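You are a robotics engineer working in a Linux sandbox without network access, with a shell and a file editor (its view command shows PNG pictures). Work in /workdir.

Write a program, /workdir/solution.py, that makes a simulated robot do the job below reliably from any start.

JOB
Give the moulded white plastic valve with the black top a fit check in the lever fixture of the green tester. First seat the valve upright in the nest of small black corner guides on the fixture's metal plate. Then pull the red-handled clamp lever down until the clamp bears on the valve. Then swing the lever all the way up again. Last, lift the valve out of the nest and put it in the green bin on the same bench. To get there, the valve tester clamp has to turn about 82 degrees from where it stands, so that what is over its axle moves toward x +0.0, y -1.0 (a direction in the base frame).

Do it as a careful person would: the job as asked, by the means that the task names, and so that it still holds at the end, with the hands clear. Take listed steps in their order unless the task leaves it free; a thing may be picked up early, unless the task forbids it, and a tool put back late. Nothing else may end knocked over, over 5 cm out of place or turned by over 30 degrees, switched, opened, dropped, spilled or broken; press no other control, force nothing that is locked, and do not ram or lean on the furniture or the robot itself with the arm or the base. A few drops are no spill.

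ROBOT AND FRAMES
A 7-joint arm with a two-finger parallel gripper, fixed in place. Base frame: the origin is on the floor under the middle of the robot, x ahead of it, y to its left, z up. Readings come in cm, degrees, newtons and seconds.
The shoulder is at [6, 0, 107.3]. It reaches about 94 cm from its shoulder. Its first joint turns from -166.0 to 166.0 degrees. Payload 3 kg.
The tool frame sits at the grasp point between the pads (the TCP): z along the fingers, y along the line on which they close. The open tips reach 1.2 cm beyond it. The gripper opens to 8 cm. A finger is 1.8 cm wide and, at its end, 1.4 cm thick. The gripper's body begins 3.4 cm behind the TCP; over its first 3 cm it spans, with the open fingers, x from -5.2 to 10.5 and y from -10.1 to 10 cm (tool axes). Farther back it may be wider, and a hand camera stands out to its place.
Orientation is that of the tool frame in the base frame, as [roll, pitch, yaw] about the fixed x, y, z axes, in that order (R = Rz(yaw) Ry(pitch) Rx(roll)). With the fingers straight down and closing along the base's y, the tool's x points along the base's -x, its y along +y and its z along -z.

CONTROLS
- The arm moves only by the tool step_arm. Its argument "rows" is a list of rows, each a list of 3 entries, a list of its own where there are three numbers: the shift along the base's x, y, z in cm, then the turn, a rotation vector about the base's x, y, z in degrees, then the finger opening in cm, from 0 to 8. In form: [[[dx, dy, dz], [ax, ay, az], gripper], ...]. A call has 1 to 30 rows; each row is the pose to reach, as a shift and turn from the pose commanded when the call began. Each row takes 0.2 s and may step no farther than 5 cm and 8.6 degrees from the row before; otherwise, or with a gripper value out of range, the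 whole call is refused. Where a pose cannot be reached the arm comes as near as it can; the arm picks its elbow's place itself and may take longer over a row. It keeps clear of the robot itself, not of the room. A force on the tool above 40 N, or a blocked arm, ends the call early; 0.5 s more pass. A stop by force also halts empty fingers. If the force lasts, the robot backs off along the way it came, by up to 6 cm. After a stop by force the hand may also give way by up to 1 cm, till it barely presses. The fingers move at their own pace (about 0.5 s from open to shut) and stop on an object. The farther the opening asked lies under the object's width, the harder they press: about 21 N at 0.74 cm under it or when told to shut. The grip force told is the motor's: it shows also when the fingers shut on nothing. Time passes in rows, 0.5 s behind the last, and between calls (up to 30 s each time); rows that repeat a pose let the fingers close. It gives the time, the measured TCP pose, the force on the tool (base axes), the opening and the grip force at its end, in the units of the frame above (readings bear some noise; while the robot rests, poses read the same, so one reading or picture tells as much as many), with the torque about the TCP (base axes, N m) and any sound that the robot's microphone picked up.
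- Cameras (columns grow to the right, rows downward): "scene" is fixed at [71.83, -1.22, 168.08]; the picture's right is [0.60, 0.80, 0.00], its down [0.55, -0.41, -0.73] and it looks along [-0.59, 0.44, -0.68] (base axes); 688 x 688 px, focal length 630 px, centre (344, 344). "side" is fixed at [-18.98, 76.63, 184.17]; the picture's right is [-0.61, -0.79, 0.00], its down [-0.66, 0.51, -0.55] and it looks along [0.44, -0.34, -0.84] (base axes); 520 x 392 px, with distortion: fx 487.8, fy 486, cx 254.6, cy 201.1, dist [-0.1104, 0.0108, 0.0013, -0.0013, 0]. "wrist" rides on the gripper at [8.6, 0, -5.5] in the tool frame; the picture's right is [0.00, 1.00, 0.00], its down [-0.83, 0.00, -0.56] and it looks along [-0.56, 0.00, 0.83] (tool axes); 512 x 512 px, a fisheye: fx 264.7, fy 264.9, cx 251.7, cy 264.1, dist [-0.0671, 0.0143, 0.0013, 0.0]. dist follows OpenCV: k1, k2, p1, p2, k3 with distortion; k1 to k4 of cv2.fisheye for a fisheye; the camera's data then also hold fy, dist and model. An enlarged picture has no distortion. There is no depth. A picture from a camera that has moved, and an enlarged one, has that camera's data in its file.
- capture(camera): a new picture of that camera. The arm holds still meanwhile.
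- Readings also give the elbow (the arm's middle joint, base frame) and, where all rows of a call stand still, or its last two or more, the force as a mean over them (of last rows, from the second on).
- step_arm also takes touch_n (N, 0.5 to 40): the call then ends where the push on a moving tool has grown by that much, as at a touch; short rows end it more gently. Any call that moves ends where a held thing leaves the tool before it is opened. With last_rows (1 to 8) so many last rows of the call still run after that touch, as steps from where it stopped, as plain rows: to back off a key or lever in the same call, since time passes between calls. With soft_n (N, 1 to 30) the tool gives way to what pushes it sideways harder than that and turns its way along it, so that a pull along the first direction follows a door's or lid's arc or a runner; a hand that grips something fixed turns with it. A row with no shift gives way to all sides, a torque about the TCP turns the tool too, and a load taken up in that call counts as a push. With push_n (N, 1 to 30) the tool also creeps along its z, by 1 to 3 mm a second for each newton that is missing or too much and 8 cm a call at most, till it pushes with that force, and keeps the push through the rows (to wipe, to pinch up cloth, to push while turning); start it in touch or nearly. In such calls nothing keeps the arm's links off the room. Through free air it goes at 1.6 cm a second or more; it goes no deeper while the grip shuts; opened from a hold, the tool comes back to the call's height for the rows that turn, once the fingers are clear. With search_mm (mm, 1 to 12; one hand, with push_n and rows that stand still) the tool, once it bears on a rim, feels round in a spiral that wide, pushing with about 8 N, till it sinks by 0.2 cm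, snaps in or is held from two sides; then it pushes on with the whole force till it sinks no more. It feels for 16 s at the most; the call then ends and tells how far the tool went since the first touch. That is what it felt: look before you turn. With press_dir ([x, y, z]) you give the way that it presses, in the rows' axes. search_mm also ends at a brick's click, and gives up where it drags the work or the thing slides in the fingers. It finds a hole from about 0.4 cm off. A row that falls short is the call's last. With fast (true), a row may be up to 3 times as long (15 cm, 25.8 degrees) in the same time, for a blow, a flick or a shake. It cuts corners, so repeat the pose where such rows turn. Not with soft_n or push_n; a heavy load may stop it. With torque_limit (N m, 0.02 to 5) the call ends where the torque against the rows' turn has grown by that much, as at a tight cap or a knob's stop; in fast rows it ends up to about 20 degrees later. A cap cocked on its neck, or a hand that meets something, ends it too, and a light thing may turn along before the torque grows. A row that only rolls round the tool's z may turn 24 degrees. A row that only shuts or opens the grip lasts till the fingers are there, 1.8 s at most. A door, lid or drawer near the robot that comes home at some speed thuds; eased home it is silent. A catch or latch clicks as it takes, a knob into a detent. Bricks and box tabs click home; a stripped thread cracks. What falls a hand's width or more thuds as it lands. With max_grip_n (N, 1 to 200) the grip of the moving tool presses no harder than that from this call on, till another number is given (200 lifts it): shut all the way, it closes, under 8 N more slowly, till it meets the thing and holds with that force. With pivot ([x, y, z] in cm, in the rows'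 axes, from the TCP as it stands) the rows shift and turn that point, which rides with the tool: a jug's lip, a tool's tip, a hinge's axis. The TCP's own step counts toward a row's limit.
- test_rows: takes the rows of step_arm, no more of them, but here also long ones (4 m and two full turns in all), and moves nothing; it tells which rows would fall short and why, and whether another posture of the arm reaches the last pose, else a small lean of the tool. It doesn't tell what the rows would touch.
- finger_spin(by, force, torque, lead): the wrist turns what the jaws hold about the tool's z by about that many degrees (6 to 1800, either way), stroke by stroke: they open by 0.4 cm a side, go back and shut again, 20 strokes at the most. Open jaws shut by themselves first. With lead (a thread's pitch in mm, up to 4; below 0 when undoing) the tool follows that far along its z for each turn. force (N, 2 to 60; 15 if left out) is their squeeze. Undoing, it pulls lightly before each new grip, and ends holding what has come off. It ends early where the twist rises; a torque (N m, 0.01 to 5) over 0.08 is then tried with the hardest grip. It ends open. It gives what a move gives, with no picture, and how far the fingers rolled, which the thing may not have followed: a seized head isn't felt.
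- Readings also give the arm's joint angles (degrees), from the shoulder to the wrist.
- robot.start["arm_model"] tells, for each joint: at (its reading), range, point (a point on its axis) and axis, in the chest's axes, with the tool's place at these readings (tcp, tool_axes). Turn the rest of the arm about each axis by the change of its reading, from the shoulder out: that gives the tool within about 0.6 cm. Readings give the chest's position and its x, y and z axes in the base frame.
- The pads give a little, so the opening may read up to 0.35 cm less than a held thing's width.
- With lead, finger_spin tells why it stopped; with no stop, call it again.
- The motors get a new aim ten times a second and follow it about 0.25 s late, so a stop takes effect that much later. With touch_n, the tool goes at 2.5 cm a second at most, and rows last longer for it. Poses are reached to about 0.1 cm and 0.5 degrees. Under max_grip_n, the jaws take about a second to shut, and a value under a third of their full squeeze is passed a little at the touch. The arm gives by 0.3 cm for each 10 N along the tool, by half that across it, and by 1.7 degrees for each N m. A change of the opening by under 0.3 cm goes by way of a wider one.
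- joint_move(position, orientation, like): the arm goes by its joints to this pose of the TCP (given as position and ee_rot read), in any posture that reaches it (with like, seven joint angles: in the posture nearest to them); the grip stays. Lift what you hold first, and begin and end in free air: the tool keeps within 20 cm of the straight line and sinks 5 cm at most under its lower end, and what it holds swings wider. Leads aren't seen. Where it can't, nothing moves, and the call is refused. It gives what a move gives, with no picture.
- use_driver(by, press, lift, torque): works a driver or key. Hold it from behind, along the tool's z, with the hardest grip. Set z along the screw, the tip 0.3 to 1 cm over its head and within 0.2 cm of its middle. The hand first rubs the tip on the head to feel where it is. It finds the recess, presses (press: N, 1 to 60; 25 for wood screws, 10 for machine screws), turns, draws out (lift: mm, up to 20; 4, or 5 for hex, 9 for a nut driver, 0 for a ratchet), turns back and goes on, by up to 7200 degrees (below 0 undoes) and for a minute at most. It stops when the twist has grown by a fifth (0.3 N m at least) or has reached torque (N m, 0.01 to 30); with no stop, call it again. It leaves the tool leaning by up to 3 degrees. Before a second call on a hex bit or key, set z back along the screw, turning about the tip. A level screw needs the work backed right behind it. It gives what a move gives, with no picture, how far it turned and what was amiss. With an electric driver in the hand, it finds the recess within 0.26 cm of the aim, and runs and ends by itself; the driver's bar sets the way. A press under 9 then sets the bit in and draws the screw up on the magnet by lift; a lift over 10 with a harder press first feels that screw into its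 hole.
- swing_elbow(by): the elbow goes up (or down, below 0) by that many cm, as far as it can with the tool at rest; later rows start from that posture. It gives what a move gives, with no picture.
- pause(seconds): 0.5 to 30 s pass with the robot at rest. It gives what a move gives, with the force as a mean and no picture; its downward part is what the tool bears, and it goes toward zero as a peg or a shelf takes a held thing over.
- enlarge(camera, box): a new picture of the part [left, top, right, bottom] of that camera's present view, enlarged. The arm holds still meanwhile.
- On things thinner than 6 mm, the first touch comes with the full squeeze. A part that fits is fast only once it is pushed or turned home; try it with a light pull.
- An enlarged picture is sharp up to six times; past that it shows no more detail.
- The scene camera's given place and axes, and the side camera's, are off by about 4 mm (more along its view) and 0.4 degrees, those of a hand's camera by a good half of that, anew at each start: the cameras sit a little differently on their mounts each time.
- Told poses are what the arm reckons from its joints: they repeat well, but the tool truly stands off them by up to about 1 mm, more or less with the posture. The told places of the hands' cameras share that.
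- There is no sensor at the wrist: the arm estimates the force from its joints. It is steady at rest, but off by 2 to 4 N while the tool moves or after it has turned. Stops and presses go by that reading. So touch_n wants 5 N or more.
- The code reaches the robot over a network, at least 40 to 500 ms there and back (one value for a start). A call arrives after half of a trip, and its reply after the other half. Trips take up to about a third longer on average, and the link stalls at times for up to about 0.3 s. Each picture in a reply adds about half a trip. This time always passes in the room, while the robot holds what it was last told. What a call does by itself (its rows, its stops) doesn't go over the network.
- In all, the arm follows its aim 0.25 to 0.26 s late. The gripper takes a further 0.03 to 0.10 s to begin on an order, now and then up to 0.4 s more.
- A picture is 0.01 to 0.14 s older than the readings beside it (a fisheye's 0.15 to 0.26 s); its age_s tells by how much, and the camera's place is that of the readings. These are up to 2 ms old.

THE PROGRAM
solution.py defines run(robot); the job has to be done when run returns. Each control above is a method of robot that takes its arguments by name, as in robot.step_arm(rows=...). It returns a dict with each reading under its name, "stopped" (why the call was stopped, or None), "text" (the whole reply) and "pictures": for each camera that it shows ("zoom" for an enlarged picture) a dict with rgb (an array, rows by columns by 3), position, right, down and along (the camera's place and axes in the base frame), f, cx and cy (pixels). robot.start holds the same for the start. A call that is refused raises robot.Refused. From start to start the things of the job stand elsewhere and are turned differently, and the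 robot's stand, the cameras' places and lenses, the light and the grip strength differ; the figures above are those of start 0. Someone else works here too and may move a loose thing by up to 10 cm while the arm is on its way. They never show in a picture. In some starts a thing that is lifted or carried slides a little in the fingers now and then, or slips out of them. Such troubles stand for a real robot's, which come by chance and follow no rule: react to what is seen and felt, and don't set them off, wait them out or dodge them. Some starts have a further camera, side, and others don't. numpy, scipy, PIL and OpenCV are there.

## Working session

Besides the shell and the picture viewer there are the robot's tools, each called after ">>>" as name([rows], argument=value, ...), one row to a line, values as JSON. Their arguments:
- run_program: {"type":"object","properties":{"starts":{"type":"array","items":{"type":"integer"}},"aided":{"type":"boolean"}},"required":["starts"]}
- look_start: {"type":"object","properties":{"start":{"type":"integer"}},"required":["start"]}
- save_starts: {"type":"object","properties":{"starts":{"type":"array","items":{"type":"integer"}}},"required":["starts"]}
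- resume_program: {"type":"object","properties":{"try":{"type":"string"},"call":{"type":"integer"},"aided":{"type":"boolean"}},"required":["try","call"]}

Start 0 reads:
clock: 0.0
position: [-16.69, 37.52, 126.69]
ee_rot: [179.8, 0.0, -180.0]
contact_force: [0.0, 0.0, 0.0]
wrist_torque: [0.0, 0.0, 0.0]
width: 8.0
grip_force: 0.1
joint angles: [49.0, -39.6, 48.7, 109.9, 28.9, 97.5, 94.4]
elbow: [-9.19, -8.0, 135.11]
chest position: [0.02, 0.02, 107.32]
chest axes: [[1.0, 0.0004, 0.0], [-0.0004, 1.0, 0.0], [0.0, 0.0, 1.0]]
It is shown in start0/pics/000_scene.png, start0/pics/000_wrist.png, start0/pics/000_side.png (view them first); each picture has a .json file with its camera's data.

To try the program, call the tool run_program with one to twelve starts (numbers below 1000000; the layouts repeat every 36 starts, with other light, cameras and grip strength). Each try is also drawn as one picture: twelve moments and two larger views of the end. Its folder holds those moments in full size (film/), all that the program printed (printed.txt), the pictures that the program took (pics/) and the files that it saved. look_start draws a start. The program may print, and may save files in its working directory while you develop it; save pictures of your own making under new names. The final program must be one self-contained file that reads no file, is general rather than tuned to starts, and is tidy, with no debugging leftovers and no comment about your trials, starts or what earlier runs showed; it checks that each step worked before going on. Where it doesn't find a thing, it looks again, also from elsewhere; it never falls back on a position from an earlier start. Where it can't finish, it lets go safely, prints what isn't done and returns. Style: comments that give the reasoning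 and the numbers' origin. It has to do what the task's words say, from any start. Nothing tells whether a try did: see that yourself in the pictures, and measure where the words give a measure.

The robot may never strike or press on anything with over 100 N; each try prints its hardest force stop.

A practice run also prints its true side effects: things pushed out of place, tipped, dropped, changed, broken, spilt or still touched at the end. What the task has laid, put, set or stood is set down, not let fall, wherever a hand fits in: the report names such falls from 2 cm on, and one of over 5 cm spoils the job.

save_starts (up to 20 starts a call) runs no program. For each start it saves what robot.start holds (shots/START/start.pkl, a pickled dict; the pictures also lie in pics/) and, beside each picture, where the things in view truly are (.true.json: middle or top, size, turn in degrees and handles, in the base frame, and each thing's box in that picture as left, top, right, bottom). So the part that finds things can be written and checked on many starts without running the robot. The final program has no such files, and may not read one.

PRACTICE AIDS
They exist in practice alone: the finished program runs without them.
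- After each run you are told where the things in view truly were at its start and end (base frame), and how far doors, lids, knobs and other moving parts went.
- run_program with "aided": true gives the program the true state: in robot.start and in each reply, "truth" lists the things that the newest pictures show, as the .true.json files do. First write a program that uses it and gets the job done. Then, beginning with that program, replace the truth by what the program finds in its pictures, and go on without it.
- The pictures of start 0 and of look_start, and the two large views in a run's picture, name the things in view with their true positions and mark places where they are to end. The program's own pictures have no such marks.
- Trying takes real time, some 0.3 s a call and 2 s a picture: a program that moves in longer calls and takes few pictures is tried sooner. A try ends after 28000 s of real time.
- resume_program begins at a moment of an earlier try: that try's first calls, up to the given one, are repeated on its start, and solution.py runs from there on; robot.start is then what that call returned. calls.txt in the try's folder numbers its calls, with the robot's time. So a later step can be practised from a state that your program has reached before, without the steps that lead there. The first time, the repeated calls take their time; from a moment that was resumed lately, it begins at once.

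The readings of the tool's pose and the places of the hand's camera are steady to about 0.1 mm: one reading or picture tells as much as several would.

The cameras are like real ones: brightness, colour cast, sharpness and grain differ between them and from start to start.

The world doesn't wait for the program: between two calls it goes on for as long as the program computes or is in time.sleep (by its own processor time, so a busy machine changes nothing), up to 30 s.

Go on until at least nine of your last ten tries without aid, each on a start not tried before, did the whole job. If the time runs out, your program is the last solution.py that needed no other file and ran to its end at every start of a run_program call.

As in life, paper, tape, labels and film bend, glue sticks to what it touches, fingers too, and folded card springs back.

```bash
cd /workdir; ls -laR . | head -60; nproc; python3 -V; pip list 2>/dev/null | head -50
```

```text
.:
total 16
drwxr-xr-x  4 agent agent 4096 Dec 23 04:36 .
drwxr-xr-x 22 root  root  4096 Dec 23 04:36 ..
drwxr-xr-x  2 agent agent 4096 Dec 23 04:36 pics
drwxr-xr-x  3 agent agent 4096 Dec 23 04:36 start0

./pics:
total 8
drwxr-xr-x 2 agent agent 4096 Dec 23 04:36 .
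drwxr-xr-x 4 agent agent 4096 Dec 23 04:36 ..

./start0:
total 12
drwxr-xr-x 3 agent agent 4096 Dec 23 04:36 .
drwxr-xr-x 4 agent agent 4096 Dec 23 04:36 ..
drwxr-xr-x 2 agent agent 4096 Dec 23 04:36 pics

./start0/pics:
total 1368
drwxr-xr-x 2 agent agent   4096 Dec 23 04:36 .
drwxr-xr-x 3 agent agent   4096 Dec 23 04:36 ..
-rw-r--r-- 1 agent agent    194 Jan  1  1970 000_scene.json
-rw-r--r-- 1 agent agent 722603 Jan  1  1970 000_scene.png
-rw-r--r-- 1 agent agent    276 Jan  1  1970 000_side.json
-rw-r--r-- 1 agent agent 309429 Jan  1  1970 000_side.png
-rw-r--r-- 1 agent agent    265 Jan  1  1970 000_wrist.json
-rw-r--r-- 1 agent agent 342439 Jan  1  1970 000_wrist.png
2
Python 3.13.15
```

View /workdir/start0/pics/000_scene.png

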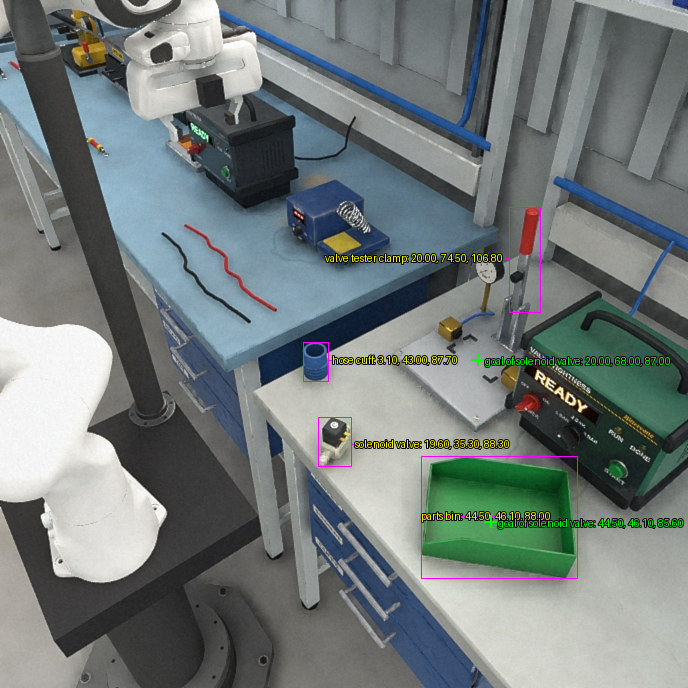

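View /workdir/start0/pics/000_wrist.png

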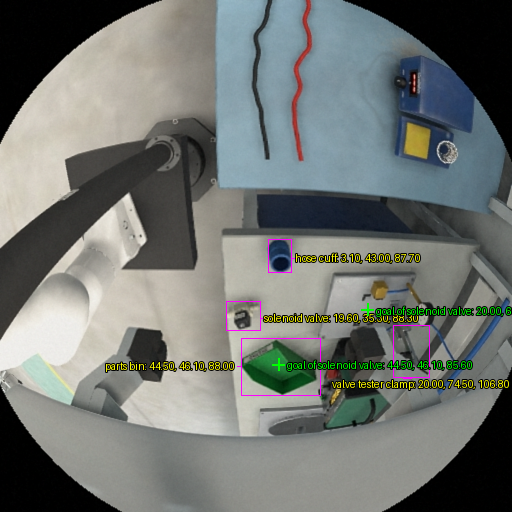

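View /workdir/start0/pics/000_side.png

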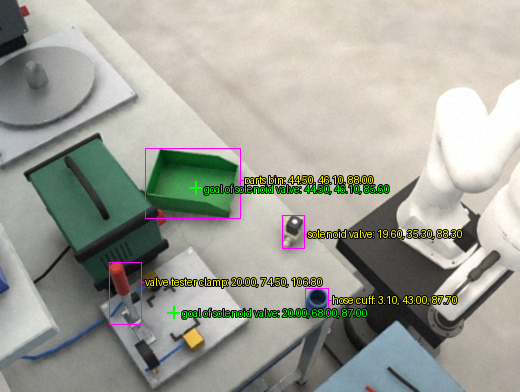

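>>> save_starts(starts=[0,1,2,3,4,5,6,7,8,9,10,11,12,13,14,15,16,17,18,19])

```text
shots/0: start.pkl, pics/000_scene.true.json, pics/000_wrist.true.json, pics/000_side.true.json
shots/1: start.pkl, pics/000_scene.true.json, pics/000_wrist.true.json, pics/000_side.true.json
shots/2: start.pkl, pics/000_scene.true.json, pics/000_wrist.true.json, pics/000_side.true.json
shots/3: start.pkl, pics/000_scene.true.json, pics/000_wrist.true.json, pics/000_side.true.json
shots/4: start.pkl, pics/000_scene.true.json, pics/000_wrist.true.json, pics/000_side.true.json
shots/5: start.pkl, pics/000_scene.true.json, pics/000_wrist.true.json, pics/000_side.true.json
shots/6: start.pkl, pics/000_scene.true.json, pics/000_wrist.true.json, pics/000_side.true.json
shots/7: start.pkl, pics/000_scene.true.json, pics/000_wrist.true.json, pics/000_side.true.json
shots/8: start.pkl, pics/000_scene.true.json, pics/000_wrist.true.json, pics/000_side.true.json
shots/9: start.pkl, pics/000_scene.true.json, pics/000_wrist.true.json, pics/000_side.true.json
shots/10: start.pkl, pics/000_scene.true.json, pics/000_wrist.true.json, pics/000_side.true.json
shots/11: start.pkl, pics/000_scene.true.json, pics/000_wrist.true.json, pics/000_side.true.json
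shots/12: start.pkl, pics/000_scene.true.json, pics/000_wrist.true.json, pics/000_side.true.json
shots/13: start.pkl, pics/000_scene.true.json, pics/000_wrist.true.json, pics/000_side.true.json
shots/14: start.pkl, pics/000_scene.true.json, pics/000_wrist.true.json, pics/000_side.true.json
shots/15: start.pkl, pics/000_scene.true.json, pics/000_wrist.true.json, pics/000_side.true.json
shots/16: start.pkl, pics/000_scene.true.json, pics/000_wrist.true.json, pics/000_side.true.json
shots/17: start.pkl, pics/000_scene.true.json, pics/000_wrist.true.json, pics/000_side.true.json
shots/18: start.pkl, pics/000_scene.true.json, pics/000_wrist.true.json, pics/000_side.true.json
shots/19: start.pkl, pics/000_scene.true.json, pics/000_wrist.true.json, pics/000_side.true.json
```

>>> save_starts(starts=[20,21,22,23,24,25,26,27,28,29,30,31,32,33,34,35,36,37,38,39])

```text
shots/20: start.pkl, pics/000_scene.true.json, pics/000_wrist.true.json, pics/000_side.true.json
shots/21: start.pkl, pics/000_scene.true.json, pics/000_wrist.true.json, pics/000_side.true.json
shots/22: start.pkl, pics/000_scene.true.json, pics/000_wrist.true.json, pics/000_side.true.json
shots/23: start.pkl, pics/000_scene.true.json, pics/000_wrist.true.json, pics/000_side.true.json
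shots/24: start.pkl, pics/000_scene.true.json, pics/000_wrist.true.json, pics/000_side.true.json
shots/25: start.pkl, pics/000_scene.true.json, pics/000_wrist.true.json, pics/000_side.true.json
shots/26: start.pkl, pics/000_scene.true.json, pics/000_wrist.true.json, pics/000_side.true.json
shots/27: start.pkl, pics/000_scene.true.json, pics/000_wrist.true.json, pics/000_side.true.json
shots/28: start.pkl, pics/000_scene.true.json, pics/000_wrist.true.json, pics/000_side.true.json
shots/29: start.pkl, pics/000_scene.true.json, pics/000_wrist.true.json, pics/000_side.true.json
shots/30: start.pkl, pics/000_scene.true.json, pics/000_wrist.true.json, pics/000_side.true.json
shots/31: start.pkl, pics/000_scene.true.json, pics/000_wrist.true.json, pics/000_side.true.json
shots/32: start.pkl, pics/000_scene.true.json, pics/000_wrist.true.json, pics/000_side.true.json
shots/33: start.pkl, pics/000_scene.true.json, pics/000_wrist.true.json, pics/000_side.true.json
shots/34: start.pkl, pics/000_scene.true.json, pics/000_wrist.true.json, pics/000_side.true.json
shots/35: start.pkl, pics/000_scene.true.json, pics/000_wrist.true.json, pics/000_side.true.json
shots/36: start.pkl, pics/000_scene.true.json, pics/000_wrist.true.json, pics/000_side.true.json
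shots/37: start.pkl, pics/000_scene.true.json, pics/000_wrist.true.json, pics/000_side.true.json
shots/38: start.pkl, pics/000_scene.true.json, pics/000_wrist.true.json, pics/000_side.true.json
shots/39: start.pkl, pics/000_scene.true.json, pics/000_wrist.true.json, pics/000_side.true.json
```

```bash
cd /workdir; ls shots/0 shots/0/pics; cat shots/0/pics/000_scene.true.json; echo; python3 -c "
import pickle
s=pickle.load(open('shots/0/start.pkl','rb'))
for k,v in s.items():
    if k=='pictures':
        for c,p in v.items(): print(c,{a:(b if a!='rgb' else b.shape) for a,b in p.items()})
    else: print(k,':',v)
"
```

```text
shots/0:
pics
start.pkl

shots/0/pics:
000_scene.json
000_scene.png
000_scene.true.json
000_side.json
000_side.png
000_side.true.json
000_wrist.json
000_wrist.png
000_wrist.true.json
{"time_s": 0.0, "things": [{"name": "solenoid valve", "centre": [19.6, 35.3, 88.3], "size": [8.4, 3.4, 6.6], "yaw": -67.0, "tilt": 0, "foot_top_z": [85.0, 91.6], "box": [318, 417, 351, 466]}, {"name": "valve tester nest", "top": [20.0, 68.0, 87.0], "size": [10.0, 5.0], "yaw": 0.0}, {"name": "valve tester clamp", "centre": [20.0, 74.5, 106.8], "handles": [[20.0, 74.0, 112.8]], "moves": "turns", "axis": [-1.0, 0.0, 0.0], "pivot": [20.0, 75.5, 95.8], "now": 85.0, "shut_open": [-3.0, 85.0], "box": [509, 207, 540, 312]}, {"name": "parts bin", "centre": [44.5, 46.1, 88.0], "size": [14.0, 20.0, 6.0], "yaw": -47.0, "tilt": 0, "foot_top_z": [85.0, 91.0], "box": [421, 456, 577, 578]}, {"name": "hose cuff", "centre": [3.1, 43.0, 87.7], "size": [4.4, 4.3, 5.5], "yaw": 90.0, "tilt": 0, "foot_top_z": [85.0, 90.5], "box": [303, 342, 328, 381]}]}
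stopped : None
text : clock: 0.0
position: [-16.69, 37.52, 126.69]
ee_rot: [179.8, 0.0, -180.0]
contact_force: [0.0, 0.0, 0.0]
wrist_torque: [0.0, 0.0, 0.0]
width: 8.0
grip_force: 0.1
joint angles: [49.0, -39.6, 48.7, 109.9, 28.9, 97.5, 94.4]
elbow: [-9.19, -8.0, 135.11]
chest position: [0.02, 0.02, 107.32]
chest axes: [[1.0, 0.0004, 0.0], [-0.0004, 1.0, 0.0], [0.0, 0.0, 1.0]]
clock : 0.0
position : [-16.69, 37.52, 126.69]
ee_rot : [179.8, 0.0, -180.0]
contact_force : [0.0, 0.0, 0.0]
wrist_torque : [0.0, 0.0, 0.0]
width : 8.0
grip_force : 0.1
joint angles : [49.0, -39.6, 48.7, 109.9, 28.9, 97.5, 94.4]
elbow : [-9.19, -8.0, 135.11]
chest position : [0.02, 0.02, 107.32]
chest axes : [[1.0, 0.0004, 0.0], [-0.0004, 1.0, 0.0], [0.0, 0.0, 1.0]]
scene {'position': array([ 71.83,  -1.22, 168.08]), 'right': array([0.5969, 0.8024, 0.    ]), 'down': array([ 0.5467, -0.4067, -0.732 ]), 'along': array([-0.5873,  0.4369, -0.6813]), 'f': 629.6, 'cx': 344.0, 'cy': 344.0, 'age_s': 0.035, 'rgb': (688, 688, 3)}
wrist {'position': array([-25.18,  37.45, 132.19]), 'right': array([6.0e-04, 1.0e+00, 2.5e-03]), 'down': array([ 0.8265, -0.0019,  0.563 ]), 'along': array([ 0.563 ,  0.0017, -0.8265]), 'f': 264.7, 'cx': 251.7, 'cy': 264.1, 'fy': 264.9, 'dist': array([-0.0671,  0.0143,  0.0013,  0.    ]), 'model': 'fisheye', 'age_s': 0.232, 'rgb': (512, 512, 3)}
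side {'position': array([-18.98,  76.63, 184.17]), 'right': array([-0.6111, -0.7915,  0.    ]), 'down': array([-0.661 ,  0.5104, -0.5501]), 'along': array([ 0.4354, -0.3362, -0.8351]), 'f': 487.8, 'cx': 254.6, 'cy': 201.1, 'fy': 486.0, 'dist': array([-0.1104,  0.0108,  0.0013, -0.0013,  0.    ]), 'model': 'radial', 'age_s': 0.033, 'rgb': (392, 520, 3)}
arm_model : {'at': [48.96, -39.64, 48.71, 109.92, 28.89, 97.52, 94.45], 'range': [[-164.0, 164.0], [-99.0, 99.0], [-164.0, 164.0], [6.0, 174.0], [-164.0, 164.0], [-33.0, 179.0], [-209.0, 119.0]], 'point': [[6.0, 0.0, 0.0], [6.0, 0.0, 0.0], [-7.24, -15.21, 24.33], [-9.16, -7.97, 27.81], [-16.0, 28.7, 40.09], [-16.0, 28.7, 40.09], [-16.67, 37.5, 29.41]], 'axis': [[0.0, 0.0, 1.0], [-0.7543, 0.6565, 0.0], [-0.4188, -0.4812, 0.7701], [-0.8776, -0.0032, -0.4793], [-0.0765, 0.9881, 0.1335], [-0.997, -0.0771, -0.0006], [0.0004, 0.0027, -1.0]], 'slides': [False, False, False, False, False, False, False], 'tcp': [-16.67, 37.53, 19.41], 'tool_axes': [[-1.0, 0.0005, -0.0004], [0.0005, 1.0, 0.0027], [0.0004, 0.0027, -1.0]]}
```

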